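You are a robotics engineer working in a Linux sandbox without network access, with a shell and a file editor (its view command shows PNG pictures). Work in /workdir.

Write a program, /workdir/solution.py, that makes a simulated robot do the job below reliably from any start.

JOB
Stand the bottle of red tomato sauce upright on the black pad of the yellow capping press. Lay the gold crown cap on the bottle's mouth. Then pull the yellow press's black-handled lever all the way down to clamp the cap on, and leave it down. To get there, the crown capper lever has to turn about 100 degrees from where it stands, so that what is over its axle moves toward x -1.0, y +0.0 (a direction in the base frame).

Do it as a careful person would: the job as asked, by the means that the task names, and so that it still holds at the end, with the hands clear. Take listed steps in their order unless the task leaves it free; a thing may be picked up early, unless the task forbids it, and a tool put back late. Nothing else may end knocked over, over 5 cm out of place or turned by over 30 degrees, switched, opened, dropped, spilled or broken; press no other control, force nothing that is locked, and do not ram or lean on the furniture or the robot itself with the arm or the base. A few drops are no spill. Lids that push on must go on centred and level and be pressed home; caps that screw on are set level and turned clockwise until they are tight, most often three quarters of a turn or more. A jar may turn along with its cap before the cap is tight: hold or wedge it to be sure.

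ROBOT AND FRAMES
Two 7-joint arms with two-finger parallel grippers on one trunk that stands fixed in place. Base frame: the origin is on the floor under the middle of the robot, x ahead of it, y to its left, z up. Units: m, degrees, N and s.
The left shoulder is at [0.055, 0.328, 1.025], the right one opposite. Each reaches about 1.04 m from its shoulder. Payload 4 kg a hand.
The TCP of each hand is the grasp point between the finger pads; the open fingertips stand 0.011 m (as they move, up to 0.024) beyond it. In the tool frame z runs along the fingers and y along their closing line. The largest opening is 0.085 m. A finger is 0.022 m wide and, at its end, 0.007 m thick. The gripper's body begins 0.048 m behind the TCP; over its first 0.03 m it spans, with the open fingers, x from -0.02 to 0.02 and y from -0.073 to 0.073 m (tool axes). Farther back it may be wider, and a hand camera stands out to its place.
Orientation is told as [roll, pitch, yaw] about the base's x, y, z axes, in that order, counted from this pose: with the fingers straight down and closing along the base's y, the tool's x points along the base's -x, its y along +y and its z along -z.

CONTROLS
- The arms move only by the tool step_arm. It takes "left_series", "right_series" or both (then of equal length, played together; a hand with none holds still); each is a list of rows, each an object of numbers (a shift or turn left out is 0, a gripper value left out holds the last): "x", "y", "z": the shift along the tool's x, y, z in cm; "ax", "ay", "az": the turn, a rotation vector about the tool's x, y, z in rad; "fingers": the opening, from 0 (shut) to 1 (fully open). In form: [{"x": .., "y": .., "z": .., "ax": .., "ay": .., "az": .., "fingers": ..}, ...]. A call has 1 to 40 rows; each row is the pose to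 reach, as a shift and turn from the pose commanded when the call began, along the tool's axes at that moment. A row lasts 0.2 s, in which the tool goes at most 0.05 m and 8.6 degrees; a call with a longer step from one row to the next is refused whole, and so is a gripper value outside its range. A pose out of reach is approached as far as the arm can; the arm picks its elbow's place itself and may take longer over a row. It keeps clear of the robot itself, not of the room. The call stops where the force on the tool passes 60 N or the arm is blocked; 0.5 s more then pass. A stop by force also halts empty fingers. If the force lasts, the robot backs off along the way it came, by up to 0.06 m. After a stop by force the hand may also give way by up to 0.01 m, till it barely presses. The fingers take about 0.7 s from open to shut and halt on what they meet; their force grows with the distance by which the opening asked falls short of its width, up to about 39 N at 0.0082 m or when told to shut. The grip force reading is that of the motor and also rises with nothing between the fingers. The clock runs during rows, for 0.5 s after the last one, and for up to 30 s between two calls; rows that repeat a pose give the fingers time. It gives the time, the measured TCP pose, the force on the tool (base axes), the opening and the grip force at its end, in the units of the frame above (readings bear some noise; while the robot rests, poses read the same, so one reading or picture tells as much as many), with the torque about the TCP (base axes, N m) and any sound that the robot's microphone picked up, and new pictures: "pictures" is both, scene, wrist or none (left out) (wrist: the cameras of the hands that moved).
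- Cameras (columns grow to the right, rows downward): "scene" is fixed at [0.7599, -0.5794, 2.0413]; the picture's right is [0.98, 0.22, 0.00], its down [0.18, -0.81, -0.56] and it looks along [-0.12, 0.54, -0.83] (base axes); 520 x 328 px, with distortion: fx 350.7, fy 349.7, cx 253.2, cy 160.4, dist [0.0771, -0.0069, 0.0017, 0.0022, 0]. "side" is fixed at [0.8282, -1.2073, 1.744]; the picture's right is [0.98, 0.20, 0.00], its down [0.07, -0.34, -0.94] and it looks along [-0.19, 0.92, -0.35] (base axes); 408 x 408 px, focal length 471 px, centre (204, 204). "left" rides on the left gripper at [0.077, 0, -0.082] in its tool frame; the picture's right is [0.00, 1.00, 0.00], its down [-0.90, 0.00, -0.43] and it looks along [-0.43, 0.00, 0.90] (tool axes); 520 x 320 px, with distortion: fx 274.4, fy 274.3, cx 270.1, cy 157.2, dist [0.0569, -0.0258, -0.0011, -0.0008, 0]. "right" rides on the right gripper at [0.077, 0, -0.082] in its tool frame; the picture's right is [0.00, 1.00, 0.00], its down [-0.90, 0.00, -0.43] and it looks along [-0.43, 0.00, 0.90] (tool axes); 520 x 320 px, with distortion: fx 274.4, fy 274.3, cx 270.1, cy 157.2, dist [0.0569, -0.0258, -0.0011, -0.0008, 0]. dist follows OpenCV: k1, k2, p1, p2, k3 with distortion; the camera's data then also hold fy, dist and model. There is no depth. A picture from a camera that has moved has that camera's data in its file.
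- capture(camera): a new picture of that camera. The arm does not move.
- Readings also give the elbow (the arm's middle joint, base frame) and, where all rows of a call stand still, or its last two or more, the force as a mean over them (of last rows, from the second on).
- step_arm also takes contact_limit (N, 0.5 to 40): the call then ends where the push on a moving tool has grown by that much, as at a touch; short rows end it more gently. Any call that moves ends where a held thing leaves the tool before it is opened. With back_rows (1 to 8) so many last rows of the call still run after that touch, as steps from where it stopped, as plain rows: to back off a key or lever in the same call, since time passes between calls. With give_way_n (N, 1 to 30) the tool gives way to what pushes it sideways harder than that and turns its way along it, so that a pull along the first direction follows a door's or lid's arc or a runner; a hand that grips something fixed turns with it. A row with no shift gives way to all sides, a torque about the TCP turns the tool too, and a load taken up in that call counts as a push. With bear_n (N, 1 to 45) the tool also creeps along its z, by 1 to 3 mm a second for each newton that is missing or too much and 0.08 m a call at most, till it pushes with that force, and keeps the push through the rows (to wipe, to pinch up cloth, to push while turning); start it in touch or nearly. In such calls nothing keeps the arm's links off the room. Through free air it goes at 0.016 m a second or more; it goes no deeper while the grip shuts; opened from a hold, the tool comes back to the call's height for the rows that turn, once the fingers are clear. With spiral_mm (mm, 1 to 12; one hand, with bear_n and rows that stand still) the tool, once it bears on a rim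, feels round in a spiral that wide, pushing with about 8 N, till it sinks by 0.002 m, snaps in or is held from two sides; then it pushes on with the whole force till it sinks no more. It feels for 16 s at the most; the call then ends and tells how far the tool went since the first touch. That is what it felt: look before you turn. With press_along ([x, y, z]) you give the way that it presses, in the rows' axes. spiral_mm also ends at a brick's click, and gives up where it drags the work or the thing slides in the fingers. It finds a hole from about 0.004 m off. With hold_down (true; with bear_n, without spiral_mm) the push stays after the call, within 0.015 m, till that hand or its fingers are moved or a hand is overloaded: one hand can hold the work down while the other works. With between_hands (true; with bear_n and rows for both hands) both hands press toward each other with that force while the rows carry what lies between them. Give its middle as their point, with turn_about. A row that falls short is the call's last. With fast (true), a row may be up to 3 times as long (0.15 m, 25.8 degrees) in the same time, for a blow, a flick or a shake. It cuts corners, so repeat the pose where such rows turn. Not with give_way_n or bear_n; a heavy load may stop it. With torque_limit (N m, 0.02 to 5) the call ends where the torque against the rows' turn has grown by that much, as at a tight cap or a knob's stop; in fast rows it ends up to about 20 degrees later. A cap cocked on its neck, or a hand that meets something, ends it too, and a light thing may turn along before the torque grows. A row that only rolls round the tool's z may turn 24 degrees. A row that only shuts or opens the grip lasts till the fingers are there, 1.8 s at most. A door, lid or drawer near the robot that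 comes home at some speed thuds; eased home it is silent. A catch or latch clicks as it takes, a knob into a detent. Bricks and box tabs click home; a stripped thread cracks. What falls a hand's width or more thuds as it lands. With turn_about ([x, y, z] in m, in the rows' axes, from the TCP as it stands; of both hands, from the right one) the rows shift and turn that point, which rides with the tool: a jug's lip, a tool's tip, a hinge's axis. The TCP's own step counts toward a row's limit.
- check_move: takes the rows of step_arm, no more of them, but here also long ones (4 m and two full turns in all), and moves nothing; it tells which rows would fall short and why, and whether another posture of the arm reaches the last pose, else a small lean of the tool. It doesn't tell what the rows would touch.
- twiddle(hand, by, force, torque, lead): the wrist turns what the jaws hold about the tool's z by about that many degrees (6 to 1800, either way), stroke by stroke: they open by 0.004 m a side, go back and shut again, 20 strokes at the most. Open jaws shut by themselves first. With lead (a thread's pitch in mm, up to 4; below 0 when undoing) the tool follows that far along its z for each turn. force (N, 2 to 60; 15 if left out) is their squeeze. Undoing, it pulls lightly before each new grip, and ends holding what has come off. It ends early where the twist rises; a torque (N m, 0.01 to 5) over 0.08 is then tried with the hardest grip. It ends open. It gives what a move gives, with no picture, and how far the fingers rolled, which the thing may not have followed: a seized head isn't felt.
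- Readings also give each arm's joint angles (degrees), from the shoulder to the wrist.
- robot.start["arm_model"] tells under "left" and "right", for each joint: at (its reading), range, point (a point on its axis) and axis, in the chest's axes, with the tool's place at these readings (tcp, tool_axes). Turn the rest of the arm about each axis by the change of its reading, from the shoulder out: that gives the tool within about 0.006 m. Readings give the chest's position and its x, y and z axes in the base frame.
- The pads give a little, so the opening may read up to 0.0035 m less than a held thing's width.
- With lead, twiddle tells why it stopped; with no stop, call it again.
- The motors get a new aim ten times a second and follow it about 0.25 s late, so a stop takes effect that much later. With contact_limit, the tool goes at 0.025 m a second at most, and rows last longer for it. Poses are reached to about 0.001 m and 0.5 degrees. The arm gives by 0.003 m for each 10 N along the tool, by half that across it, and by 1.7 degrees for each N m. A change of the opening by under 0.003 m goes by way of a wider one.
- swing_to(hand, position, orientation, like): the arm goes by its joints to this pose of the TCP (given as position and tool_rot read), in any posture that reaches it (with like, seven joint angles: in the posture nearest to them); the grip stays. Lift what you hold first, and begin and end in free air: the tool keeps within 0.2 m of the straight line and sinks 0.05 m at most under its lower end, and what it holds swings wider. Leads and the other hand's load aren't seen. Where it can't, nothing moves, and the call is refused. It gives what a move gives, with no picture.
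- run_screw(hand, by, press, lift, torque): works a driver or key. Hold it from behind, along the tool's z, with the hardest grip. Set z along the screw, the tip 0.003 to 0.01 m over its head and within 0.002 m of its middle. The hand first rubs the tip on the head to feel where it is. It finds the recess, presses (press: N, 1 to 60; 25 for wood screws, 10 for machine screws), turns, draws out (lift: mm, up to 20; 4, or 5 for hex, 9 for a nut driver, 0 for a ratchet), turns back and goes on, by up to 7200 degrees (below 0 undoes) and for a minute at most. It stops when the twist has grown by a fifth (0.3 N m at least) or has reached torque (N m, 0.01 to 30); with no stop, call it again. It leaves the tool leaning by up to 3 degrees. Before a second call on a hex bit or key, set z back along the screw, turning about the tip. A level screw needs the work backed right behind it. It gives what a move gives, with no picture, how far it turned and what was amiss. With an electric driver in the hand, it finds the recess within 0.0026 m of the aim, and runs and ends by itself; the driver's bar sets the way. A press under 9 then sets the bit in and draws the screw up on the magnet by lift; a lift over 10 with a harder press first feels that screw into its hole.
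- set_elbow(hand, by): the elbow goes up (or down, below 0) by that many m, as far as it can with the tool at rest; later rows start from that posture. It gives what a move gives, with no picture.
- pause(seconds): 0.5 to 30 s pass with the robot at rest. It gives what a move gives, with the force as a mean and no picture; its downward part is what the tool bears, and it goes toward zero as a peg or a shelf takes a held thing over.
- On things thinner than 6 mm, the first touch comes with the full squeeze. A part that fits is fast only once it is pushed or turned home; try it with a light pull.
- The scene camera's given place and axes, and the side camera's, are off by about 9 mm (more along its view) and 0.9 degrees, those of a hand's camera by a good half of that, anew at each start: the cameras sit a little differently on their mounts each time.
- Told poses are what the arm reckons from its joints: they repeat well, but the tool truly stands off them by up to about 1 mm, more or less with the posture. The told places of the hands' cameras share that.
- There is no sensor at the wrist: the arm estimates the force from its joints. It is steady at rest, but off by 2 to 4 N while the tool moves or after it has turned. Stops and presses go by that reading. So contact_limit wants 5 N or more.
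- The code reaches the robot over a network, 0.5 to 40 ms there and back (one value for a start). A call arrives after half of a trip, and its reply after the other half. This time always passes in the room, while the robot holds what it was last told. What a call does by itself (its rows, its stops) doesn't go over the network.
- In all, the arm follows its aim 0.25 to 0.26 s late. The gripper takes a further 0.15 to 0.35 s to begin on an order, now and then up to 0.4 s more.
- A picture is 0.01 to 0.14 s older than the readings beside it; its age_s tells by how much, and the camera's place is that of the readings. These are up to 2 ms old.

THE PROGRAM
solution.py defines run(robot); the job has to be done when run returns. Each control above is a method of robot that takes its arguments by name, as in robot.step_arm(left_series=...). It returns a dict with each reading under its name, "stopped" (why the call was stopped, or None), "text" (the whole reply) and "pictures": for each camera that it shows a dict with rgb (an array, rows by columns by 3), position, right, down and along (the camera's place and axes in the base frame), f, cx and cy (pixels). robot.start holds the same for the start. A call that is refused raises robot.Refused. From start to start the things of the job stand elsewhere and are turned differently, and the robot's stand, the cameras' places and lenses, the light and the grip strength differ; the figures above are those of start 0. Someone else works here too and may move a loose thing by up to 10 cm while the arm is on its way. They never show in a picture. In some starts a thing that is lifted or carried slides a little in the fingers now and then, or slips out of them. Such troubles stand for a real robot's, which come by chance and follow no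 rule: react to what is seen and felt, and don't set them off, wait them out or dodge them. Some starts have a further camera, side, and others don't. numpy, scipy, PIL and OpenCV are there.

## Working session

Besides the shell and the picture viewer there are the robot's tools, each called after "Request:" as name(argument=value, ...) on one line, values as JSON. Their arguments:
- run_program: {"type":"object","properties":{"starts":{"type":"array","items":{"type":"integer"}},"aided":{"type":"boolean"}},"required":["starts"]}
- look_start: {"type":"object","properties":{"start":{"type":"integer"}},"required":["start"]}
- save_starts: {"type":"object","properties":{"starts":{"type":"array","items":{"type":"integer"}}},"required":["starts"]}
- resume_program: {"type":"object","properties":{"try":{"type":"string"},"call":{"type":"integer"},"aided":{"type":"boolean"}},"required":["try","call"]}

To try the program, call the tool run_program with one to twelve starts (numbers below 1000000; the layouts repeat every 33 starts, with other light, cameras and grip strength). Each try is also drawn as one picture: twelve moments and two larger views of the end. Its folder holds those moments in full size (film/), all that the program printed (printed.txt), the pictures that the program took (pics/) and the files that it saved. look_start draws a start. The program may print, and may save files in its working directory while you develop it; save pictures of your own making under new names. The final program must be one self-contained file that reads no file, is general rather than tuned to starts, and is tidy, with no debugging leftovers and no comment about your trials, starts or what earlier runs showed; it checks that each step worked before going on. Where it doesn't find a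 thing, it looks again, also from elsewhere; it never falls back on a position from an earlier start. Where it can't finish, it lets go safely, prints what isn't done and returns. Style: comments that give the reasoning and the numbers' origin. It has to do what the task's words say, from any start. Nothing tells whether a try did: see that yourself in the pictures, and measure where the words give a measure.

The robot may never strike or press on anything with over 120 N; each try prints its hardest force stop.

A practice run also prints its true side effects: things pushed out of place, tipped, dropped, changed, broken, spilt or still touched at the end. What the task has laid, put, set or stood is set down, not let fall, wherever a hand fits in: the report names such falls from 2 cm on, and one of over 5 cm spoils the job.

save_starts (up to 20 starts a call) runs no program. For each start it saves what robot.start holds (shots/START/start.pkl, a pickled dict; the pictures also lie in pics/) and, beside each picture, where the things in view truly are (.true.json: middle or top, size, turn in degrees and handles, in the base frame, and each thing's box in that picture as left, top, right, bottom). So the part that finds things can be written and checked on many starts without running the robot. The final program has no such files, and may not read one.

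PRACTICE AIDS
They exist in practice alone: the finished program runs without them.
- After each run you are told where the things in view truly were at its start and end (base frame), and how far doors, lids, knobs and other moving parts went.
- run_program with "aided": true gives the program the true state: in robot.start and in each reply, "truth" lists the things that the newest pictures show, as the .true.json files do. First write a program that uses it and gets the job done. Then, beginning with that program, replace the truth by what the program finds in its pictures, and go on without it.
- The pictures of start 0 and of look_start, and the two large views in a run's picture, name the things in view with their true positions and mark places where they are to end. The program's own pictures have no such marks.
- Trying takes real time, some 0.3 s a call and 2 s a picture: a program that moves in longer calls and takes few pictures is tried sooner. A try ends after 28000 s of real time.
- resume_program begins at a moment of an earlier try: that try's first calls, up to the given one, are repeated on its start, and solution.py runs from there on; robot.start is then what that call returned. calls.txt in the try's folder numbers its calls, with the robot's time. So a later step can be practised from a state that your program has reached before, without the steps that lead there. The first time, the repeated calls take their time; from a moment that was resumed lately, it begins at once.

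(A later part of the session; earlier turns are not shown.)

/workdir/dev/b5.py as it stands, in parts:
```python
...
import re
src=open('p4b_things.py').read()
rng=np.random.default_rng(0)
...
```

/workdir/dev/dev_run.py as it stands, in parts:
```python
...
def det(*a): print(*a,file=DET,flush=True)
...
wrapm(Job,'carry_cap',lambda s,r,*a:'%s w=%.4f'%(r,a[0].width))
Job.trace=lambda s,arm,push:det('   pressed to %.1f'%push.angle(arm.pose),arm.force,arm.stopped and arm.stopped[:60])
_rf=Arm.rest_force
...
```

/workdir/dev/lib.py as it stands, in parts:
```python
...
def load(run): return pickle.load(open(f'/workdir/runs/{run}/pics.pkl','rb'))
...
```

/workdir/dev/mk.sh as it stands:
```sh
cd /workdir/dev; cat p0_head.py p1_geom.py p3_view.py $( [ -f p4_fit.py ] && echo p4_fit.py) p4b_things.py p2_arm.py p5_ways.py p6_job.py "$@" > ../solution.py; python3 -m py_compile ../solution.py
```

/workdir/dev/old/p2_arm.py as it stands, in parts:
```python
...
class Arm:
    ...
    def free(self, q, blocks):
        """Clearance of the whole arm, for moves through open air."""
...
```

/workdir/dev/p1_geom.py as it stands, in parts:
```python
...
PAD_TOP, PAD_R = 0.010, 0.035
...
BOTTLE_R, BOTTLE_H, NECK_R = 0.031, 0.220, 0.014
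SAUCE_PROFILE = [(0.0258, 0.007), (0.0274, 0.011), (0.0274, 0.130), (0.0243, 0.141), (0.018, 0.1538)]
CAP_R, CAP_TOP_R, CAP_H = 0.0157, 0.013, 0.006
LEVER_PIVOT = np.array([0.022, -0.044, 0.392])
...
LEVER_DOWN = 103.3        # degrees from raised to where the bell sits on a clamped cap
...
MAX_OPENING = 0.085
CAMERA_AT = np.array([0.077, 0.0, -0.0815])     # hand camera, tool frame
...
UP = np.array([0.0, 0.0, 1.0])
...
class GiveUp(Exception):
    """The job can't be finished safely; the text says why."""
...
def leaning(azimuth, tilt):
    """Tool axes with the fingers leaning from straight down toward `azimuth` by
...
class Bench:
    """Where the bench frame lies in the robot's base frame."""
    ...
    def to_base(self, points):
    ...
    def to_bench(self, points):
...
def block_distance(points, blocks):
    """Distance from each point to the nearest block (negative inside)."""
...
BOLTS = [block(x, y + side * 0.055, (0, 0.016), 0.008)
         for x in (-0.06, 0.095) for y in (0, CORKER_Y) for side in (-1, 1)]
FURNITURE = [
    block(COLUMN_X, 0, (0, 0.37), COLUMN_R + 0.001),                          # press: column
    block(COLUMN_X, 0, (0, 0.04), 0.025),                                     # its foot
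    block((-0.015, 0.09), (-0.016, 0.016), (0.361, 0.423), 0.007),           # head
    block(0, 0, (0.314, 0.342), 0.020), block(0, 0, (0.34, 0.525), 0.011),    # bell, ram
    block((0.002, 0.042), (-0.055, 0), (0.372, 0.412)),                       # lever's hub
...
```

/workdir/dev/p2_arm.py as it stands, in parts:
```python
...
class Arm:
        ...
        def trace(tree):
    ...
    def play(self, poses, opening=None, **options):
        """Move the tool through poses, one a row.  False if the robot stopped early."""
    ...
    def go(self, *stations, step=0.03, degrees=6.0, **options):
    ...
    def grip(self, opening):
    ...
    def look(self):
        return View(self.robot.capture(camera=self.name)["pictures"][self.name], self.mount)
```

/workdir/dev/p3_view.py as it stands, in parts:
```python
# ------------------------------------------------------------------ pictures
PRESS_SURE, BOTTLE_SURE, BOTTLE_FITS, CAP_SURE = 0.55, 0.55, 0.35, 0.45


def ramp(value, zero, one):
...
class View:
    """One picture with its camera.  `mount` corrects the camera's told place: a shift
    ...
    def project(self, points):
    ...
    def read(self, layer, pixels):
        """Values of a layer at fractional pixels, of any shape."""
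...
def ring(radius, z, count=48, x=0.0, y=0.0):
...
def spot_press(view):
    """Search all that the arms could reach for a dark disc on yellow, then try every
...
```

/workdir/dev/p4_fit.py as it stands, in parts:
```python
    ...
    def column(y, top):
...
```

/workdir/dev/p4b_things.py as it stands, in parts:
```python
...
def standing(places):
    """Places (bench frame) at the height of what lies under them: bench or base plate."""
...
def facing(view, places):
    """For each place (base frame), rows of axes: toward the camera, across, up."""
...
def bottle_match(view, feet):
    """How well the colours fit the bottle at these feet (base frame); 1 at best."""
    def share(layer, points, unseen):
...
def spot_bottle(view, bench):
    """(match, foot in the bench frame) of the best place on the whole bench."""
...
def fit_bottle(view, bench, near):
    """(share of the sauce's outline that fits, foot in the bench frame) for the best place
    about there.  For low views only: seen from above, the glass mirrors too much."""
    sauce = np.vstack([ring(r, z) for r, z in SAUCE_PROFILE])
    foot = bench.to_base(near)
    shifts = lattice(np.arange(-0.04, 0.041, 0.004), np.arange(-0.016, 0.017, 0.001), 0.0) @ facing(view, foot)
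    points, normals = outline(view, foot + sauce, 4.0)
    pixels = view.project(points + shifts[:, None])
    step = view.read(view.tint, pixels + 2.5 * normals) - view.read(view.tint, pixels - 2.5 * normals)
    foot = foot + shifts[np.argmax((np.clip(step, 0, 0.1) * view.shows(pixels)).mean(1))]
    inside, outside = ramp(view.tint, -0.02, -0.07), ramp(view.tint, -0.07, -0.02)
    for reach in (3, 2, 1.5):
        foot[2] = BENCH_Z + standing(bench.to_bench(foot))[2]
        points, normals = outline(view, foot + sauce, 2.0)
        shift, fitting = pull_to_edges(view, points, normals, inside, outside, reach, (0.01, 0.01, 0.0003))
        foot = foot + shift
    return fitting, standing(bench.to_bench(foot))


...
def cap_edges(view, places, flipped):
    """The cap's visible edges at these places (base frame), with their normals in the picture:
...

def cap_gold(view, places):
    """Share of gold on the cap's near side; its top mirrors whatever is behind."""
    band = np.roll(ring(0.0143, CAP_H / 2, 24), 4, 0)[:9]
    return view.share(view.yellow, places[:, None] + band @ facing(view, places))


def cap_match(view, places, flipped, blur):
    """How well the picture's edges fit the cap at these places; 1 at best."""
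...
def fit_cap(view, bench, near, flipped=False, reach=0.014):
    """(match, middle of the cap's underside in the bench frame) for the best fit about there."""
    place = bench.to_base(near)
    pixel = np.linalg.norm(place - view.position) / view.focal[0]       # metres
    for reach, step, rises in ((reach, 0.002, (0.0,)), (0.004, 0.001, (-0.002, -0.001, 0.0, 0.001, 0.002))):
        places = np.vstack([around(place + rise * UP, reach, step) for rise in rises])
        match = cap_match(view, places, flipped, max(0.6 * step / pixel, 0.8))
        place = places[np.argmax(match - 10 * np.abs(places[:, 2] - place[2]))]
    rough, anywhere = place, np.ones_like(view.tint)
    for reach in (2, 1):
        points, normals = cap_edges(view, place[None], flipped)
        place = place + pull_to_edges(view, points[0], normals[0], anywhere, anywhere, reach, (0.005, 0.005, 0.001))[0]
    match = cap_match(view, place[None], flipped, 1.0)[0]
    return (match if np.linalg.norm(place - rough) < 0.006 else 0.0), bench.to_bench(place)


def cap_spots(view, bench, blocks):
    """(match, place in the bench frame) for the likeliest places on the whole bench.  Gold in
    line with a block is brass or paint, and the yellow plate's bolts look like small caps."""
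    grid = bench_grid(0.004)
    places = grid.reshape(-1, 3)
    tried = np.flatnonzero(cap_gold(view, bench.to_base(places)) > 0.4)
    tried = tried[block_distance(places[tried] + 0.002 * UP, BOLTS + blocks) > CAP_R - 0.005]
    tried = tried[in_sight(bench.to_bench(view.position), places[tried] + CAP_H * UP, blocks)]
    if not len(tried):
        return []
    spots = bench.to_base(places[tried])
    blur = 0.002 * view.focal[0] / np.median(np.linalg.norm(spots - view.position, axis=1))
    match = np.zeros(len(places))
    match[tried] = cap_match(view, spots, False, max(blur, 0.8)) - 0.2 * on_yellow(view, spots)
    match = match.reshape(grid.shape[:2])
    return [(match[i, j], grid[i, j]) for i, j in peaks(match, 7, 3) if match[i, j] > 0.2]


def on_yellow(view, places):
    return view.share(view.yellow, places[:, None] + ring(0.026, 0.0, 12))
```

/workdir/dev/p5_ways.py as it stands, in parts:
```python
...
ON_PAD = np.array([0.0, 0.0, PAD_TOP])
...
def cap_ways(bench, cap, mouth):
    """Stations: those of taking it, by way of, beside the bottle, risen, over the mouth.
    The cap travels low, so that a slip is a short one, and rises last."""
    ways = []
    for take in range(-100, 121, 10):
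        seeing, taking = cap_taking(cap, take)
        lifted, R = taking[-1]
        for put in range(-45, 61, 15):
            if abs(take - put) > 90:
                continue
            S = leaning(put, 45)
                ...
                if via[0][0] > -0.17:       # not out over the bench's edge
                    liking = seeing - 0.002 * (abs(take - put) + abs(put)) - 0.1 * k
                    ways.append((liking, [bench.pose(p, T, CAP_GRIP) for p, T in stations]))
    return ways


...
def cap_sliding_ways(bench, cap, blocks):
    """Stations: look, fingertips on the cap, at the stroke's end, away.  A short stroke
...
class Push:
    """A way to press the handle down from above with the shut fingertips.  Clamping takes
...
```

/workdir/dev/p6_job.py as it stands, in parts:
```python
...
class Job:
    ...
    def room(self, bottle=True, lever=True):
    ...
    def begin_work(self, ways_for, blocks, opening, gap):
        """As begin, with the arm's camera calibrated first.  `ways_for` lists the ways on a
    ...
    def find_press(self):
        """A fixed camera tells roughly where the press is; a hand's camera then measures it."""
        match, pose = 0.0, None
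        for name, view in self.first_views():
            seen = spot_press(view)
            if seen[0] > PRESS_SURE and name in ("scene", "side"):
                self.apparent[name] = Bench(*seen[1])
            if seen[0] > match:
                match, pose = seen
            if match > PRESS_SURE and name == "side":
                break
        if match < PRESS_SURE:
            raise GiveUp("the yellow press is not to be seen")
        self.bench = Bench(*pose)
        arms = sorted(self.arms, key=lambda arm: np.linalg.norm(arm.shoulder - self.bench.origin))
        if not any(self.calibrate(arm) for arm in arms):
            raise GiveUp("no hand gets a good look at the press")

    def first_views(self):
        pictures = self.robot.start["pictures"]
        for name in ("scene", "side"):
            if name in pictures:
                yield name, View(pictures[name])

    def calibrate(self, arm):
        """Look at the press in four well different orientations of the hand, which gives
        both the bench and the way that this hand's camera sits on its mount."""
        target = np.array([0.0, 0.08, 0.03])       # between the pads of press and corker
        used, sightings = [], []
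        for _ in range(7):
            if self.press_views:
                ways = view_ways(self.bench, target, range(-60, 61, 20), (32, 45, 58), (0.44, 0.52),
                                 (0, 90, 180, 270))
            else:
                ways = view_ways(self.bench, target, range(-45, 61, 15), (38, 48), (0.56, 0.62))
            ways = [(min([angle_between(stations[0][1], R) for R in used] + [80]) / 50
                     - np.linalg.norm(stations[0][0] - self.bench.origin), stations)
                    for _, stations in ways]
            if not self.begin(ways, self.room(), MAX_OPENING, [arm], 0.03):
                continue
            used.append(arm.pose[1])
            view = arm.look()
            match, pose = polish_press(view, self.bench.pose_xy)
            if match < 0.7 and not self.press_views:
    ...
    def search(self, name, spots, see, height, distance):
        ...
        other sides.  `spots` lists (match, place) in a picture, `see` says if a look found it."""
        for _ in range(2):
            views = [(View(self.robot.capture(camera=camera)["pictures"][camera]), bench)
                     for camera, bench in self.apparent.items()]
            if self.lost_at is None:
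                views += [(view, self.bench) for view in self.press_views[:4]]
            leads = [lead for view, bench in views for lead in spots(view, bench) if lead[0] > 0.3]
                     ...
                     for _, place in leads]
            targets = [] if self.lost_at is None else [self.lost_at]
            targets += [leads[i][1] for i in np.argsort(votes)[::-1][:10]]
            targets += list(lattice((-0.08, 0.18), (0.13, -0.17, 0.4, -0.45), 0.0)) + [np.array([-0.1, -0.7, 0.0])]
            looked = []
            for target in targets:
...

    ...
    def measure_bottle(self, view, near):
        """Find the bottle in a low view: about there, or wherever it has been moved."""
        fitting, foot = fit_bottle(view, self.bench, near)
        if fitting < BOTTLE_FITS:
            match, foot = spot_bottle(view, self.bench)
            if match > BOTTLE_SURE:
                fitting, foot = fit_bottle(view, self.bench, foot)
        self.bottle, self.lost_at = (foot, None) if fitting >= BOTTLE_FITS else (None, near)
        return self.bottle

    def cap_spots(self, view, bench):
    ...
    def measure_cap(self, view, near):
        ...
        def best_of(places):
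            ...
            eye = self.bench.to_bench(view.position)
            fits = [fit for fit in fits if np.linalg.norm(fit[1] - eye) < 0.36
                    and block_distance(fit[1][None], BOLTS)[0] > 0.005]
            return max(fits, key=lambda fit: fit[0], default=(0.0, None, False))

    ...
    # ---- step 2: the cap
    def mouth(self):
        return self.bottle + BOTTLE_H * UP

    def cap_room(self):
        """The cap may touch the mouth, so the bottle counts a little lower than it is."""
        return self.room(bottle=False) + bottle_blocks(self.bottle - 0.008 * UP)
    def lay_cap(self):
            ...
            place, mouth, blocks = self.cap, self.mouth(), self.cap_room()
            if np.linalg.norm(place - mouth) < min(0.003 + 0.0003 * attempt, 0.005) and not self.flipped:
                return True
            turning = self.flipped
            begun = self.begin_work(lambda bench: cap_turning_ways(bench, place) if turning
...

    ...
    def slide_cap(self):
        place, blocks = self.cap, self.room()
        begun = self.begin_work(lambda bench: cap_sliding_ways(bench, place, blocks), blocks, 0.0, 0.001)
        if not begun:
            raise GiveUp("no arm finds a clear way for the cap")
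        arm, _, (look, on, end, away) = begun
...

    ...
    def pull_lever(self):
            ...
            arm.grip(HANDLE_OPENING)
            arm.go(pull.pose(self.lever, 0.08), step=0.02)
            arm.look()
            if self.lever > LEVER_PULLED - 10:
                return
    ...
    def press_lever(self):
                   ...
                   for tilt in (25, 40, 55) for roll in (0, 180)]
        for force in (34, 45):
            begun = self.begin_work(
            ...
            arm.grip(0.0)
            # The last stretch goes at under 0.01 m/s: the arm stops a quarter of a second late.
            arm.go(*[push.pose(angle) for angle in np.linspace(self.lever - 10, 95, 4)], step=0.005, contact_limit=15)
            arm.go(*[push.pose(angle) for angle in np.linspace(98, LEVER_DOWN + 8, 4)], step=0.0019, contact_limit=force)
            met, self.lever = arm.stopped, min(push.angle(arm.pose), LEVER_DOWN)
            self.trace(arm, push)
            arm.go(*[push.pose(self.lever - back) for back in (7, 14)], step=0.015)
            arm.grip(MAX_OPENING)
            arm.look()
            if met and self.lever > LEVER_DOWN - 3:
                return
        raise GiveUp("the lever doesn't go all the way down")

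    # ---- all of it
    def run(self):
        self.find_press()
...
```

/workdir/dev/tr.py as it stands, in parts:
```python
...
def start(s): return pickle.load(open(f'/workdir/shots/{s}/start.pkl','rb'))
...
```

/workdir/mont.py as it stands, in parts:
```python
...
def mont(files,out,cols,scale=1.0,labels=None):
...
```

```bash
cd /workdir/dev; mkdir -p old/v4; cp p*.py old/v4/; python3 - <<'EOF'
import re
def sub(f,a,b):
    s=open(f).read();assert s.count(a)==1,(f,a,s.count(a));open(f,'w').write(s.replace(a,b))
sub('p1_geom.py','CAP_R, CAP_TOP_R, CAP_H = 0.0157, 0.013, 0.006','CAP_R, CAP_TOP_R, CAP_H = 0.0158, 0.0131, 0.006')
sub('p4b_things.py','''    match = cap_match(view, place[None], flipped, 1.0)[0]
    return (match if np.linalg.norm(place - rough) < 0.006 else 0.0), bench.to_bench(place)
''','''    # Before yellow paint the edges can lead astray, which shows in an unlikely height.
    if abs(bench.to_bench(place)[2] - near[2]) > 0.0035:
        place = rough
    return cap_match(view, place[None], flipped, 1.0)[0], bench.to_bench(place)
''')
EOF
cat > c4.py <<'EOF'
from lib import *
S=pickle.load(open('/tmp/set2.pkl','rb'))
rng=np.random.default_rng(0);fp=[];tp=[]
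for p in S:
    v=View(p['pic'],p['mount']);B=Bench(*p['bench']);TB=Bench(*p['tb'])
    t=p['truth'].get('crown cap');c=TB.to_bench(np.array(t['centre'])-0.003*UP) if t else np.array([9,9,9.])
    eye=B.to_bench(v.position)
    cands=[pl for _,pl in cap_spots(v,B,FURNITURE)]+[np.array([0,0,0.23])]
    # where the camera looks
    d=B.R.T@v.axes[:,2]
    if d[2]<-0.2: cands.append(standing(eye-d*eye[2]/d[2]))
    for pl in cands:
        if np.linalg.norm(pl-eye)>0.36: continue
        for fl in(False,True):
            m,q=fit_cap(v,B,pl,fl)
            if block_distance(q[None],BOLTS)[0]<0.005: continue
            (tp if np.linalg.norm(q-c)<0.015 else fp).append((m,fl,p['run'],p['n'],(q*1e3).round(0),((q-c)*1e3).round(1)))
fp.sort(key=lambda r:-r[0]);print(len(fp),len(tp))
for r in fp[:12]: print('FP %.2f'%r[0],*r[1:5])
tp.sort(key=lambda r:r[0])
for r in [r for r in tp if not r[1]][:10]: print('TP %.2f'%r[0],*r[1:])
print('flipped fits of upright caps',np.sort([r[0] for r in tp if r[1]])[::-1][:12])
EOF
python3 c4.py; python3 c2.py | tail -8
```

```text
417 109
FP 0.58 True 015_start6 97 [-68. -32.  10.]
FP 0.56 False 015_start6 97 [-75. -26.  10.]
FP 0.53 True 015_start4 56 [-1. 56. 10.]
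FP 0.50 False 014_start0 80 [21. 54. 10.]
FP 0.50 False 015_start5 81 [109.  48.  -2.]
FP 0.50 False 015_start8 81 [-50. -70.  -1.]
FP 0.49 True 015_start6 124 [-51.  34.  10.]
FP 0.48 True 015_start8 81 [-1. 55.  9.]
FP 0.47 False 015_start6 190 [51. 57. 10.]
FP 0.46 True 015_start4 69 [-69.  34.  10.]
FP 0.45 False 015_start8 86 [-66.  -2.  11.]
FP 0.45 True 015_start6 124 [ -6. 233.  10.]
TP 0.32 False 015_start6 115 [ -1.  -0. 233.] [-3.2 -0.4  2.8]
TP 0.41 False 015_start6 121 [  5.  -1. 230.] [ 3. -1.  0.]
TP 0.50 False 015_start7 91 [-115.  131.   -0.] [-0.9 -2.3 -0.2]
TP 0.58 False 015_start3 67 [151. 187.   0.] [-0.5  0.1  0. ]
TP 0.59 False 015_start3 67 [151. 187.  -0.] [-0.5  0.1 -0. ]
TP 0.61 False 014_start0 85 [  5.  -1. 229.] [ 2.2 -0.8 -0.8]
TP 0.63 False 015_start6 111 [  6.  -1. 229.] [ 4.4 -0.8 -0.6]
TP 0.63 False 015_start7 77 [-83. 100.  -0.] [-1.5 -1.7 -0.3]
TP 0.63 False 015_start7 77 [-84. 100.  -0.] [-1.5 -1.8 -0.2]
TP 0.64 False 015_start7 80 [-83. 101.  -1.] [-0.7 -0.4 -1.1]
flipped fits of upright caps [0.73 0.69 0.66 0.65 0.65 0.63 0.62 0.62 0.6  0.6  0.59 0.58]
far 21 mean [ 0.35  0.32 -0.19  0.03  0.31 -0.07  0.31 -0.1 ] 
   std [1.26 0.57 0.77 1.53 0.71 1.97 0.64 1.08]
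near 11 mean [ 0.33  0.36 -0.22  0.53  0.23  0.93  0.26  0.27] 
   std [1.02 0.54 1.03 1.97 0.63 1.81 0.59 0.89]
hand 9 mean [ 0.31  0.64  0.03  0.02  0.81 -1.55  0.64 -0.33] 
   std [1.28 0.57 0.61 3.05 0.54 2.54 0.66 0.58]
mouth 12 mean [-0.69  0.62 -0.55  1.47  0.57 -0.75  0.76 -0.79] 
   std [2.21 0.76 1.22 3.74 0.78 3.29 0.89 0.59]
```

```bash
cd /workdir/dev; cat >> c4.py <<'EOF'
ims=[];labs=[]
idx={(p['run'],p['n']):p for p in S}
for r in fp[:12]+[r for r in tp if not r[1]][:6]:
    p=idx[r[2],r[3]];v=View(p['pic'],p['mount']);B=Bench(*p['bench']);pl=B.to_base(r[4]/1e3)
    px=v.project(cap_edges(v,pl[None],r[1])[0][0]);c=px.mean(0)
    M=np.array([[3,0,150-3*c[0]],[0,3,110-3*c[1]]]);im=cv2.warpAffine(p['pic']['rgb'][...,::-1].copy(),M,(300,220),flags=cv2.INTER_CUBIC)
    for q in px: cv2.circle(im,tuple((M@np.r_[q,1]).round().astype(int).tolist()),0,(255,255,0),-1)
    ims.append(im);labs.append('%.2f %s %s#%d'%(r[0],'F' if r[1] else '',r[2][9:],r[3]))
mont(ims,'/workdir/v/a.png',6,1,labs)
EOF
python3 c4.py >/dev/null
```

```text
(no output)
```

View /workdir/v/a.png

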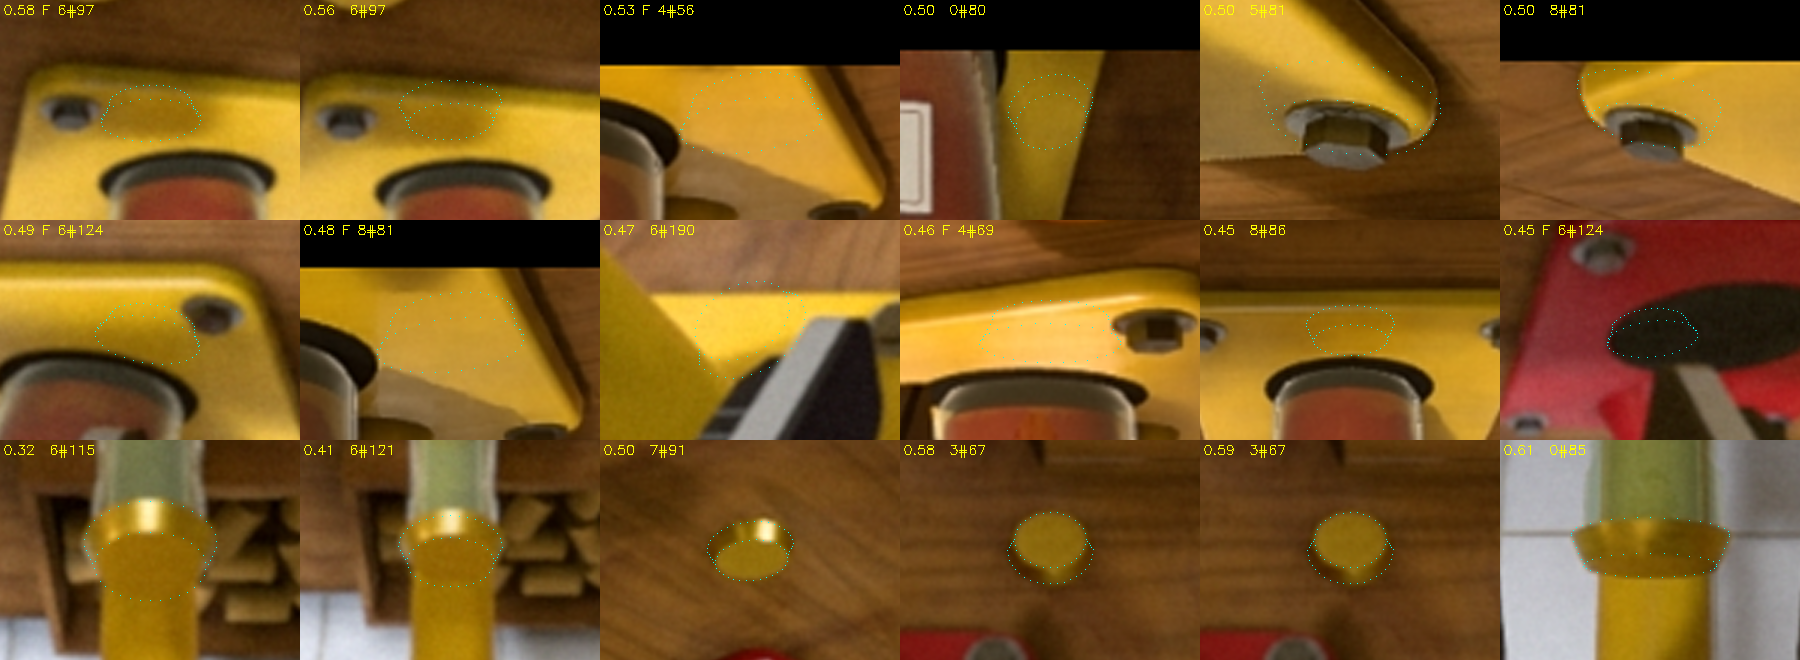

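```bash
cd /workdir/dev; cat >> c4.py <<'EOF'
def sectors(r):
    p=idx[r[2],r[3]];view=View(p['pic'],p['mount']);B=Bench(*p['bench']);pl=B.to_base(r[6])
    colour = cv2.GaussianBlur(np.log(view.rgb + 15), (0, 0), 1.0)
    points, normals = cap_edges(view, pl[None], r[1]);pixels = view.project(points)
    def contrast(o): return np.linalg.norm(view.read(colour,pixels+o)-view.read(colour,pixels-o),axis=-1)
    e=np.tanh((contrast(1.3*normals)-contrast(1.3*normals[...,::-1]*(1,-1)))/0.12)[0]
    near=np.r_[0:7,26:32];far=np.r_[9:24]
    band=np.roll(ring(0.0143, CAP_H / 2, 24), 5, 0)[:11]
    b=view.read(np.log(view.bright+15),view.project(pl+band@facing(view,pl)))
    return np.array([e[near].mean(),e[far].mean(),e[32:51].mean(),e[51:57].mean(),e[57:].mean(),b.std(),cap_gold(view,pl[None])[0]])
print('near far low s1 s2 bandstd gold')
for r in fp[:25]: print('FP %.2f'%r[0],r[1],sectors(r))
T=[r for r in tp if not r[1]]
for r in T[:14]: print('TP %.2f'%r[0],r[2],r[3],sectors(r))
A=np.array([sectors(r) for r in T]);print(A.min(0),np.percentile(A,10,axis=0),A.mean(0))
EOF
sed -i 's/((q-c)\*1e3).round(1)))/((q-c)*1e3).round(1),q))/; s/print(.TP %.2f.%r\[0\],\*r\[1:\])/pass/' c4.py; python3 c4.py | tail -42
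```

```text
flipped fits of upright caps [0.73 0.69 0.66 0.65 0.65 0.63 0.62 0.62 0.6  0.6  0.59 0.58]
near far low s1 s2 bandstd gold
FP 0.58 True [0.41 0.91 0.51 0.29 0.59 0.04 1.  ]
FP 0.56 False [0.69 0.87 0.39 0.12 0.4  0.14 1.  ]
FP 0.53 True [0.45 0.43 0.57 0.99 0.41 0.04 1.  ]
FP 0.50 False [0.22 0.52 0.3  1.   0.91 0.04 1.  ]
FP 0.50 False [0.67 0.66 0.4  0.86 0.09 0.18 0.94]
FP 0.50 False [ 0.76  0.61  0.32 -0.04  0.95  0.03  1.  ]
FP 0.49 True [0.77 0.52 0.49 0.49 0.14 0.14 1.  ]
FP 0.48 True [0.46 0.32 0.48 1.   0.32 0.05 1.  ]
FP 0.47 False [0.48 0.35 0.59 0.08 0.99 0.17 1.  ]
FP 0.46 True [0.2  0.22 0.77 0.85 0.2  0.1  0.93]
FP 0.45 False [0.15 0.75 0.73 0.27 0.26 0.03 1.  ]
FP 0.45 True [0.68 0.63 0.69 0.29 1.   0.26 0.37]
FP 0.45 True [0.2  0.21 0.73 0.84 0.19 0.11 0.92]
FP 0.44 False [0.1  0.73 0.63 0.11 0.44 0.01 1.  ]
FP 0.44 False [ 0.67  0.65  0.67 -0.18 -0.63  0.1   1.  ]
FP 0.43 True [0.49 0.27 0.48 0.08 0.93 0.15 1.  ]
FP 0.43 True [0.69 0.14 0.61 0.51 0.03 0.04 1.  ]
FP 0.42 False [-0.01  0.28  0.81  0.38  0.71  0.02  1.  ]
FP 0.42 False [0.07 0.4  0.33 0.94 0.92 0.04 1.  ]
FP 0.42 True [ 0.73  0.7   0.56 -0.33 -0.12  0.04  0.98]
FP 0.42 False [0.   0.67 0.1  0.78 1.   0.14 0.94]
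FP 0.42 False [ 0.86  0.47 -0.11  0.73  0.92  0.25  0.89]
FP 0.42 False [ 0.34  0.57  0.56 -0.02  0.56  0.01  0.98]
FP 0.41 False [0.02 0.65 0.17 1.   0.8  0.06 0.9 ]
FP 0.41 False [ 0.76  0.44 -0.02  0.47  1.    0.27  0.9 ]
TP 0.32 015_start6 115 [ 0.09 -0.02  0.57  0.25  0.82  0.21  0.94]
TP 0.41 015_start6 121 [0.49 0.08 0.39 0.98 0.94 0.2  0.94]
TP 0.50 015_start7 91 [0.31 0.93 0.75 0.43 0.05 0.31 0.71]
TP 0.58 015_start3 67 [ 0.76  0.99  0.98 -0.16  0.53  0.15  0.48]
TP 0.59 015_start3 67 [ 0.76  0.99  0.98 -0.15  0.54  0.15  0.49]
TP 0.61 014_start0 85 [-0.25  0.75  0.99  1.    1.    0.14  1.  ]
TP 0.63 015_start6 111 [-0.18  0.75  0.98  1.    1.    0.19  1.  ]
TP 0.63 015_start7 77 [0.31 0.93 0.81 0.95 0.91 0.31 0.74]
TP 0.63 015_start7 77 [0.31 0.93 0.82 0.96 0.91 0.31 0.74]
TP 0.64 015_start7 80 [0.41 0.98 0.81 0.57 0.92 0.32 0.67]
TP 0.65 015_start3 117 [0.22 0.68 0.97 1.   1.   0.19 0.88]
TP 0.66 015_start4 64 [0.64 0.94 0.99 0.75 0.49 0.11 0.58]
TP 0.66 015_start4 64 [0.64 0.94 0.99 0.76 0.49 0.11 0.58]
TP 0.67 015_start2 93 [0.36 0.99 0.91 0.76 0.65 0.17 0.72]
[-0.25 -0.02  0.39 -0.16  0.05  0.08  0.48] [0.31 0.73 0.78 0.44 0.47 0.14 0.68] [0.53 0.9  0.89 0.81 0.79 0.24 0.85]
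```

```bash
cd /workdir/dev; python3 - <<'EOF'
def sub(f,a,b):
    s=open(f).read();assert s.count(a)==1,(f,a,s.count(a));open(f,'w').write(s.replace(a,b))
f='p4b_things.py'
sub(f,'''def cap_gold(view, places):
    """Share of gold on the cap's near side; its top mirrors whatever is behind."""
    band = np.roll(ring(0.0143, CAP_H / 2, 24), 4, 0)[:9]
    return view.share(view.yellow, places[:, None] + band @ facing(view, places))
''','''def cap_skirt(view, places):
    """Points along the cap's near side, which is gold; its top mirrors whatever is behind."""
    return places[:, None] + np.roll(ring(0.0143, CAP_H / 2, 24), 4, 0)[:9] @ facing(view, places)


def cap_gold(view, places):
    return view.share(view.yellow, cap_skirt(view, places))


def mere_paint(view, places):
    """What to take off a match that has yellow all round it and no metal's shine on its
    skirt: shadows and edges on the press's plate fit a cap's outline by half."""
    shine = view.read(np.log(view.bright + 15), view.project(cap_skirt(view, places))).std(1)
    return 0.25 * view.share(view.yellow, places[:, None] + ring(0.026, 0.0, 12)) * ramp(shine, 0.25, 0.12)
''')
sub(f,'''    return cap_match(view, place[None], flipped, 1.0)[0], bench.to_bench(place)
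''','''    return (cap_match(view, place[None], flipped, 1.0) - mere_paint(view, place[None]))[0], bench.to_bench(place)
''')
sub(f,"- 0.2 * on_yellow(view, spots)","- mere_paint(view, spots)")
sub(f,'''

def on_yellow(view, places):
    return view.share(view.yellow, places[:, None] + ring(0.026, 0.0, 12))
''','''

''')
EOF
sed -i 's/<0.005: continue/<0.009: continue/' c4.py; python3 c4.py | sed -n '1,8p;15,22p;41,50p'; python3 k4.py
```

```text
406 110
FP 0.49 True 015_start6 124 [-51. -70.  -1.]
FP 0.48 True 015_start6 171 [-69.   6.  12.]
FP 0.42 False 015_start6 190 [51. 57. 10.]
FP 0.42 True 015_start4 56 [-1. 56. 10.]
FP 0.41 False 015_start3 28 [129. -45.  -1.]
FP 0.40 False 015_start6 111 [ 66. -56.  10.]
FP 0.40 False 015_start8 81 [-50. -70.  -1.]
near far low s1 s2 bandstd gold
FP 0.49 True [0.68 0.61 0.51 0.63 0.67 0.19 0.78]
FP 0.48 True [0.65 0.55 0.57 0.49 0.55 0.19 0.99]
FP 0.42 False [0.48 0.35 0.59 0.08 0.99 0.17 1.  ]
FP 0.42 True [0.45 0.43 0.57 0.99 0.41 0.04 1.  ]
FP 0.41 False [ 0.32  0.75  0.74  0.95 -0.26  0.34  0.48]
FP 0.40 False [0.   0.67 0.1  0.78 1.   0.14 0.94]
FP 0.40 False [ 0.76  0.61  0.32 -0.04  0.95  0.03  1.  ]
TP 0.30 015_start6 115 [ 0.09 -0.02  0.57  0.25  0.82  0.21  0.94]
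TP 0.38 015_start6 121 [0.49 0.08 0.39 0.98 0.94 0.2  0.94]
TP 0.50 015_start7 91 [0.31 0.93 0.75 0.43 0.05 0.31 0.71]
TP 0.57 014_start0 85 [-0.25  0.75  0.99  1.    1.    0.14  1.  ]
TP 0.58 015_start3 67 [ 0.76  0.99  0.98 -0.16  0.53  0.15  0.48]
TP 0.59 015_start3 67 [ 0.76  0.99  0.98 -0.15  0.54  0.15  0.49]
TP 0.60 015_start6 111 [-0.18  0.75  0.98  1.    1.    0.19  1.  ]
TP 0.63 015_start8 103 [0.43 0.5  0.97 1.   1.   0.14 1.  ]
TP 0.63 015_start7 77 [0.31 0.93 0.81 0.95 0.91 0.31 0.74]
TP 0.63 015_start3 117 [0.22 0.68 0.97 1.   1.   0.19 0.88]
0 sc 0.90 B 0.57(2) C 0.48(236) 0.47(9) | si 0.76 B 0.85(13) C 0.45(296) 0.40(304)
1 sc 0.99 B 0.67(12) C 0.78(1) 0.36(321) | si 0.93 B 0.90(7) C 0.65(1) 0.39(293)
2 sc 0.99 B 0.59(7) C 0.53(5) 0.33(126) | si 0.96 B 0.70(2) C 0.46(9) 0.39(291)
3 sc 0.87 B 0.70(8) C 0.57(8) 0.33(249) | si 0.98 B 0.81(6) C 0.43(251) 0.41(185)
4 sc 0.94 B 0.69(12) C 0.61(5) 0.28(188) | si 0.63 B 0.76(14) C 0.57(92) 0.49(85)
5 sc 0.95 B 0.77(9) C 0.56(158) 0.32(14) | si 0.90 B 0.64(18) C 
6 sc 0.94 B 0.98(14) C 0.40(16) 0.38(143) | si 0.94 B 0.97(2) C 0.53(4) 0.42(119)
7 sc 0.95 B 0.73(27) C 0.43(1) 0.41(137) | si 0.72 B 0.84(15) C 
8 sc 0.80 B 0.63(26) C 0.75(16) 0.46(549) | si 0.93 B 0.57(5) C 0.53(4) 0.34(222)
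9 sc 0.99 B 0.84(15) C  | si 0.99 B 0.95(6) C 0.45(4) 0.29(187)
10 sc 0.91 B 0.87(14) C 0.51(7) 0.33(224) | si 0.93 B 0.62(27) C 0.42(5) 0.37(64)
11 sc 0.89 B 0.76(22) C 0.39(12) 0.31(243) | si 0.97 B 0.78(9) C 0.46(7) 0.35(146)
12 sc 0.94 B 0.74(6) C 0.37(147) 0.34(89) | si 0.97 B 0.79(9) C 0.38(95) 0.36(1)
13 sc 0.99 B 0.93(7) C 0.35(287) 0.29(353) | si 0.94 B 0.96(9) C 0.41(9) 0.40(355)
14 sc 0.99 B 0.39(7) C 0.52(8) 0.42(741) | si 0.98 B 0.82(3) C 0.37(5) 0.34(351)
15 sc 0.87 B 0.56(17) C 0.48(15) 0.39(402) | si 0.84 B 0.82(11) C 
16 sc 0.97 B 0.97(4) C 0.40(119) 0.37(145) | si 0.95 B 0.97(6) C 0.47(5) 0.40(131)
17 sc 0.94 B 0.84(12) C 0.70(8) 0.34(200) | si 0.97 B 0.95(4) C 
18 sc 0.95 B 0.53(11) C  | si 0.89 B 0.95(11) C 0.63(8) 0.42(234)
19 sc 0.87 B 0.96(16) C 0.52(7) 0.33(831) | si 0.93 B 0.92(14) C 0.60(6) 0.32(78)
20 sc 0.94 B 0.68(3) C 0.76(8) 0.33(238) | si 0.83 B 0.52(32) C 0.39(113) 0.34(102)
21 sc 0.99 B 0.85(9) C 0.40(3) 0.26(219) | si 0.66 B 0.82(6) C 
22 sc 0.95 B 0.95(7) C 0.53(3) 0.33(225) | si 0.99 B 0.54(11) C 0.61(4) 0.26(201)
23 sc 0.93 B 0.95(30) C 0.33(14) 0.30(431) | si 0.89 B 0.77(12) C 
24 sc 0.95 B 0.49(2) C 0.31(11) 0.30(364) | si 0.88 B 0.73(25) C 0.37(7) 0.37(255)
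25 sc 0.96 B 0.78(8) C 0.40(54) 0.40(7) | si 0.90 B 0.82(8) C 
26 sc 0.97 B 0.89(10) C 0.42(2) 0.39(340) | si 0.95 B 0.88(7) C 0.48(1) 0.42(250)
27 sc 0.99 B 0.91(7) C 0.65(2) 0.41(244) | si 0.89 B 0.97(7) C 0.49(146) 0.48(177)
28 sc 0.98 B 0.96(5) C 0.51(5) 0.27(198) | si 0.99 B 0.94(8) C 
29 sc 0.91 B 0.88(7) C 0.48(2) 0.29(54) | si 0.97 B 0.77(6) C 0.40(145) 0.37(21)
30 sc 0.95 B 0.89(8) C 0.35(6) 0.34(81) | si 0.96 B 0.98(2) C 0.35(3) 0.30(138)
31 sc 0.95 B 0.94(16) C 0.40(2) 0.36(108) | si 0.92 B 0.68(12) C 0.39(2) 0.34(107)
32 sc 0.64 B 0.53(29) C 0.79(12) 0.52(99) | si 0.92 B 0.89(7) C 0.46(128) 0.31(248)
33 sc 0.94 B 0.74(14) C 0.40(382) 0.37(376) | si 0.97 B 0.82(11) C 0.30(315) 0.29(305)
34 sc 0.97 B 0.94(12) C 0.45(2) 0.34(385) | si 0.93 B 0.94(7) C 0.42(7) 0.37(268)
35 sc 0.93 B 0.73(27) C 0.64(1) 0.34(617) | si 0.92 B 0.78(7) C 0.54(3) 0.45(173)
36 sc 0.78 B 0.64(9) C 0.84(3) 0.54(163) | si 0.92 B 0.83(10) C 0.43(8) 0.38(162)
37 sc 0.85 B 0.84(19) C 0.39(149) 0.36(5) | si 0.74 B 0.82(15) C 0.71(11) 0.48(213)
38 sc 0.82 B 0.86(21) C 0.43(18) 0.41(131) | si 0.89 B 0.82(23) C 0.40(3) 0.33(171)
39 sc 0.97 B 0.87(11) C 0.42(526) 0.36(9) | si 0.91 B 1.00(6) C 0.41(4) 0.36(252)
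```

```bash
cd /workdir/dev; python3 - <<'EOF'
def sub(f,a,b):
    s=open(f).read();assert s.count(a)==1,(f,a,s.count(a));open(f,'w').write(s.replace(a,b))
sub('p2_arm.py','''        return View(self.robot.capture(camera=self.name)["pictures"][self.name], self.mount)
''','''        """A picture from the hand.  Its place is reckoned from the TCP's reading, so that
        what is measured in it and the moves made on that share the reading's error."""
        picture = self.robot.capture(camera=self.name)["pictures"][self.name]
        p, R = self.pose
        return View(dict(picture, position=p + R @ CAMERA_AT), self.mount)
''')
sub('p5_ways.py','''                    liking = seeing - 0.002 * (abs(take - put) + abs(put)) - 0.1 * k
''','''                    # From 30 degrees aside, the gold cap shows clear of the yellow column.
                    liking = seeing - 0.002 * abs(take - put) - 0.01 * abs(abs(put) - 35) - 0.1 * k
''')
f='p6_job.py'
sub(f,'''        match, pose = 0.0, None
        for name, view in self.first_views():
            seen = spot_press(view)
            if seen[0] > PRESS_SURE and name in ("scene", "side"):
                self.apparent[name] = Bench(*seen[1])
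            if seen[0] > match:
                match, pose = seen
            if match > PRESS_SURE and name == "side":
                break
        if match < PRESS_SURE:
            raise GiveUp("the yellow press is not to be seen")
        self.bench = Bench(*pose)
        arms = sorted(self.arms, key=lambda arm: np.linalg.norm(arm.shoulder - self.bench.origin))
        if not any(self.calibrate(arm) for arm in arms):
            raise GiveUp("no hand gets a good look at the press")

    def first_views(self):
        pictures = self.robot.start["pictures"]
        for name in ("scene", "side"):
            if name in pictures:
                yield name, View(pictures[name])
''','''        pictures = self.robot.start["pictures"]
        seen = {name: spot_press(View(pictures[name])) for name in ("scene", "side") if name in pictures}
        self.apparent = {name: Bench(*pose) for name, (match, pose) in seen.items() if match > PRESS_SURE}
        sightings, spare_arms = list(seen.values()), list(self.arms)
        while not any(match > PRESS_SURE for match, _ in sightings):
            if not spare_arms:
                raise GiveUp("the yellow press is not to be seen")
            sightings += [spot_press(view) for view in self.look_around(spare_arms.pop())]
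        self.bench = Bench(*max(sightings, key=lambda sighting: sighting[0])[1])
        arms = sorted(self.arms, key=lambda arm: np.linalg.norm(arm.shoulder - self.bench.origin))
        if not any(self.calibrate(arm) for arm in arms):
            raise GiveUp("no hand gets a good look at the press")

    @staticmethod
    def look_around(arm):
        """Pictures ahead and to either side from over the hand's resting place, which is
        all the room that is known to be free."""
        home, views = arm.aim, []
        for azimuth in (-60, 0, 60):
            arm.go((home[0] + 0.1 * UP, leaning(azimuth, 15)), contact_limit=15)
            views.append(arm.look())
        arm.go(home)
        return views
''')
sub(f,'''        for _ in range(2):
            views = [''','''        last = [] if self.lost_at is None else [self.lost_at]
        for _ in range(2):
            views = [''')
sub(f,'''            if self.lost_at is None:
                views +=''','''            if not last:
                views +=''')
sub(f,'''            targets = [] if self.lost_at is None else [self.lost_at]
            targets += [leads[i][1] for i in np.argsort(votes)[::-1][:10]]
''','''            targets = last + [leads[i][1] for i in np.argsort(votes)[::-1][:10]]
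''')
sub(f,'''        fitting, foot = fit_bottle(view, self.bench, near)
        if fitting < BOTTLE_FITS:
            match, foot = spot_bottle(view, self.bench)
            if match > BOTTLE_SURE:
                fitting, foot = fit_bottle(view, self.bench, foot)
        self.bottle, self.lost_at = (foot, None) if fitting >= BOTTLE_FITS else (None, near)
        return self.bottle
''','''        fits = [fit_bottle(view, self.bench, place) for place in (near, spot_bottle(view, self.bench)[1])]
        match, foot = max(fits, key=lambda fit: fit[0])
        self.bottle, self.lost_at = (foot, None) if match > BOTTLE_FITS else (None, near)
        return self.bottle
''')
sub('p4b_things.py','''    """(share of the sauce's outline that fits, foot in the bench frame) for the best place
    about there.  For low views only: seen from above, the glass mirrors too much."""''','''    """(match of outline and colours, foot in the bench frame) for the best place about there.
    For low views only: seen from above, the glass mirrors too much."""''')
sub('p4b_things.py','''    return fitting, standing(bench.to_bench(foot))''','''    return (fitting + bottle_match(view, foot[None])[0]) / 2, standing(bench.to_bench(foot))''')
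sub('p3_view.py','PRESS_SURE, BOTTLE_SURE, BOTTLE_FITS, CAP_SURE = 0.55, 0.55, 0.35, 0.45\n','''# Least matches that count as a find.  Each lies between what the thing itself scores in
# poor light and the best that anything else in the room does.
PRESS_SURE, BOTTLE_SURE, BOTTLE_FITS, CAP_SURE = 0.55, 0.55, 0.40, 0.45
''')
sub(f,'''            fits = [fit for fit in fits if np.linalg.norm(fit[1] - eye) < 0.36
                    and block_distance(fit[1][None], BOLTS)[0] > 0.005]
''','''            fits = [(match - 0.05 * flipped, place, flipped) for match, place, flipped in fits
                    if np.linalg.norm(place - eye) < 0.36 and block_distance(place[None], BOLTS)[0] > 0.009]
''')
sub(f,'''    def mouth(self):
        return self.bottle + BOTTLE_H * UP
''','''    def mouth(self):
        """Where the cap belongs.  The bottle was put on the pad's middle about as exactly as
        it was measured there, so the best guess lies halfway; that also suits the bell."""
        return (self.bottle + ON_PAD) / 2 + BOTTLE_H * UP
''')
sub(f,'''            if np.linalg.norm(place - mouth) < min(0.003 + 0.0003 * attempt, 0.005) and not self.flipped:
                return True
''','''            # The bell centres a cap from 0.005 m off and jams on one 0.008 m off.
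            if np.linalg.norm(place - mouth) < min(0.0042 + 0.0003 * attempt, 0.006) and not self.flipped:
                return True
''')
sub(f,'''        place, blocks = self.cap, self.room()
        begun = self.begin_work(lambda bench: cap_sliding_ways(bench, place, blocks), blocks, 0.0, 0.001)
''','''        place, blocks = self.cap, self.room()
        begun = place[2] <= PAD_TOP and self.begin_work(
            lambda bench: cap_sliding_ways(bench, place, blocks), blocks, 0.0, 0.001)
''')
sub(f,'''            arm.go(pull.pose(self.lever, 0.08), step=0.02)
            arm.look()
''','''            arm.go(pull.pose(self.lever, 0.08), step=0.02)
''')
sub(f,"for force in (34, 45):","for force in (32, 40):")
sub(f,'''            # The last stretch goes at under 0.01 m/s: the arm stops a quarter of a second late.
            arm.go(*[push.pose(angle) for angle in np.linspace(self.lever - 10, 95, 4)], step=0.005, contact_limit=15)
            arm.go(*[push.pose(angle) for angle in np.linspace(98, LEVER_DOWN + 8, 4)], step=0.0019, contact_limit=force)
            met, self.lever = arm.stopped, min(push.angle(arm.pose), LEVER_DOWN)
            self.trace(arm, push)
            arm.go(*[push.pose(self.lever - back) for back in (7, 14)], step=0.015)
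            arm.grip(MAX_OPENING)
            arm.look()
            if met and self.lever > LEVER_DOWN - 3:
                return
''','''            arm.go(*[push.pose(angle) for angle in np.linspace(self.lever - 10, 95, 4)],
                   step=0.005, contact_limit=15)
            # The arm yields by up to 0.001 m a newton this way, so the aim runs on 0.06 m past
            # the stop.  It is one call, for the limit counts from the call's beginning.
            arm.play([push.pose(angle) for angle in np.linspace(push.angle(arm.aim), LEVER_DOWN + 14, 40)],
                     contact_limit=force)
            met, angle = arm.stopped, push.angle(arm.pose)
            if met:
                self.lever = min(angle, LEVER_DOWN)
            arm.go(*[push.pose(self.lever - back) for back in (7, 14)], step=0.015)
            if met and abs(angle - LEVER_DOWN) < 3:
                return
''')
sub('dev_run.py',"Job.trace=lambda s,arm,push:det('   pressed to %.1f'%push.angle(arm.pose),arm.force,arm.stopped and arm.stopped[:60])","_an=Push.angle\ndef an(s,pose):\n    a=_an(s,pose)\n    if a>96: det('   pressed to %.1f'%a)\n    return a\nPush.angle=an")
EOF
sh mk.sh dev_log.py dev_run.py; grep -n "def let_go" -A12 p6_job.py
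```

```text
517:    def let_go(self):
518-        """Set down whatever is still held, and take the arm out of the way."""
519-        arm = self.working
520-        if arm and arm.opening == 0 and arm.width > 0.01:
521-            if self.done < 2:
522-                self.set_down(arm, arm.pose[0][2] - BENCH_Z)
523-            arm.grip(MAX_OPENING)
524-            arm.shift(-0.08 * arm.aim[1][:, 2])
525-        self.park()
526-
527-
528-def run(robot):
529-    job = Job(robot)
```

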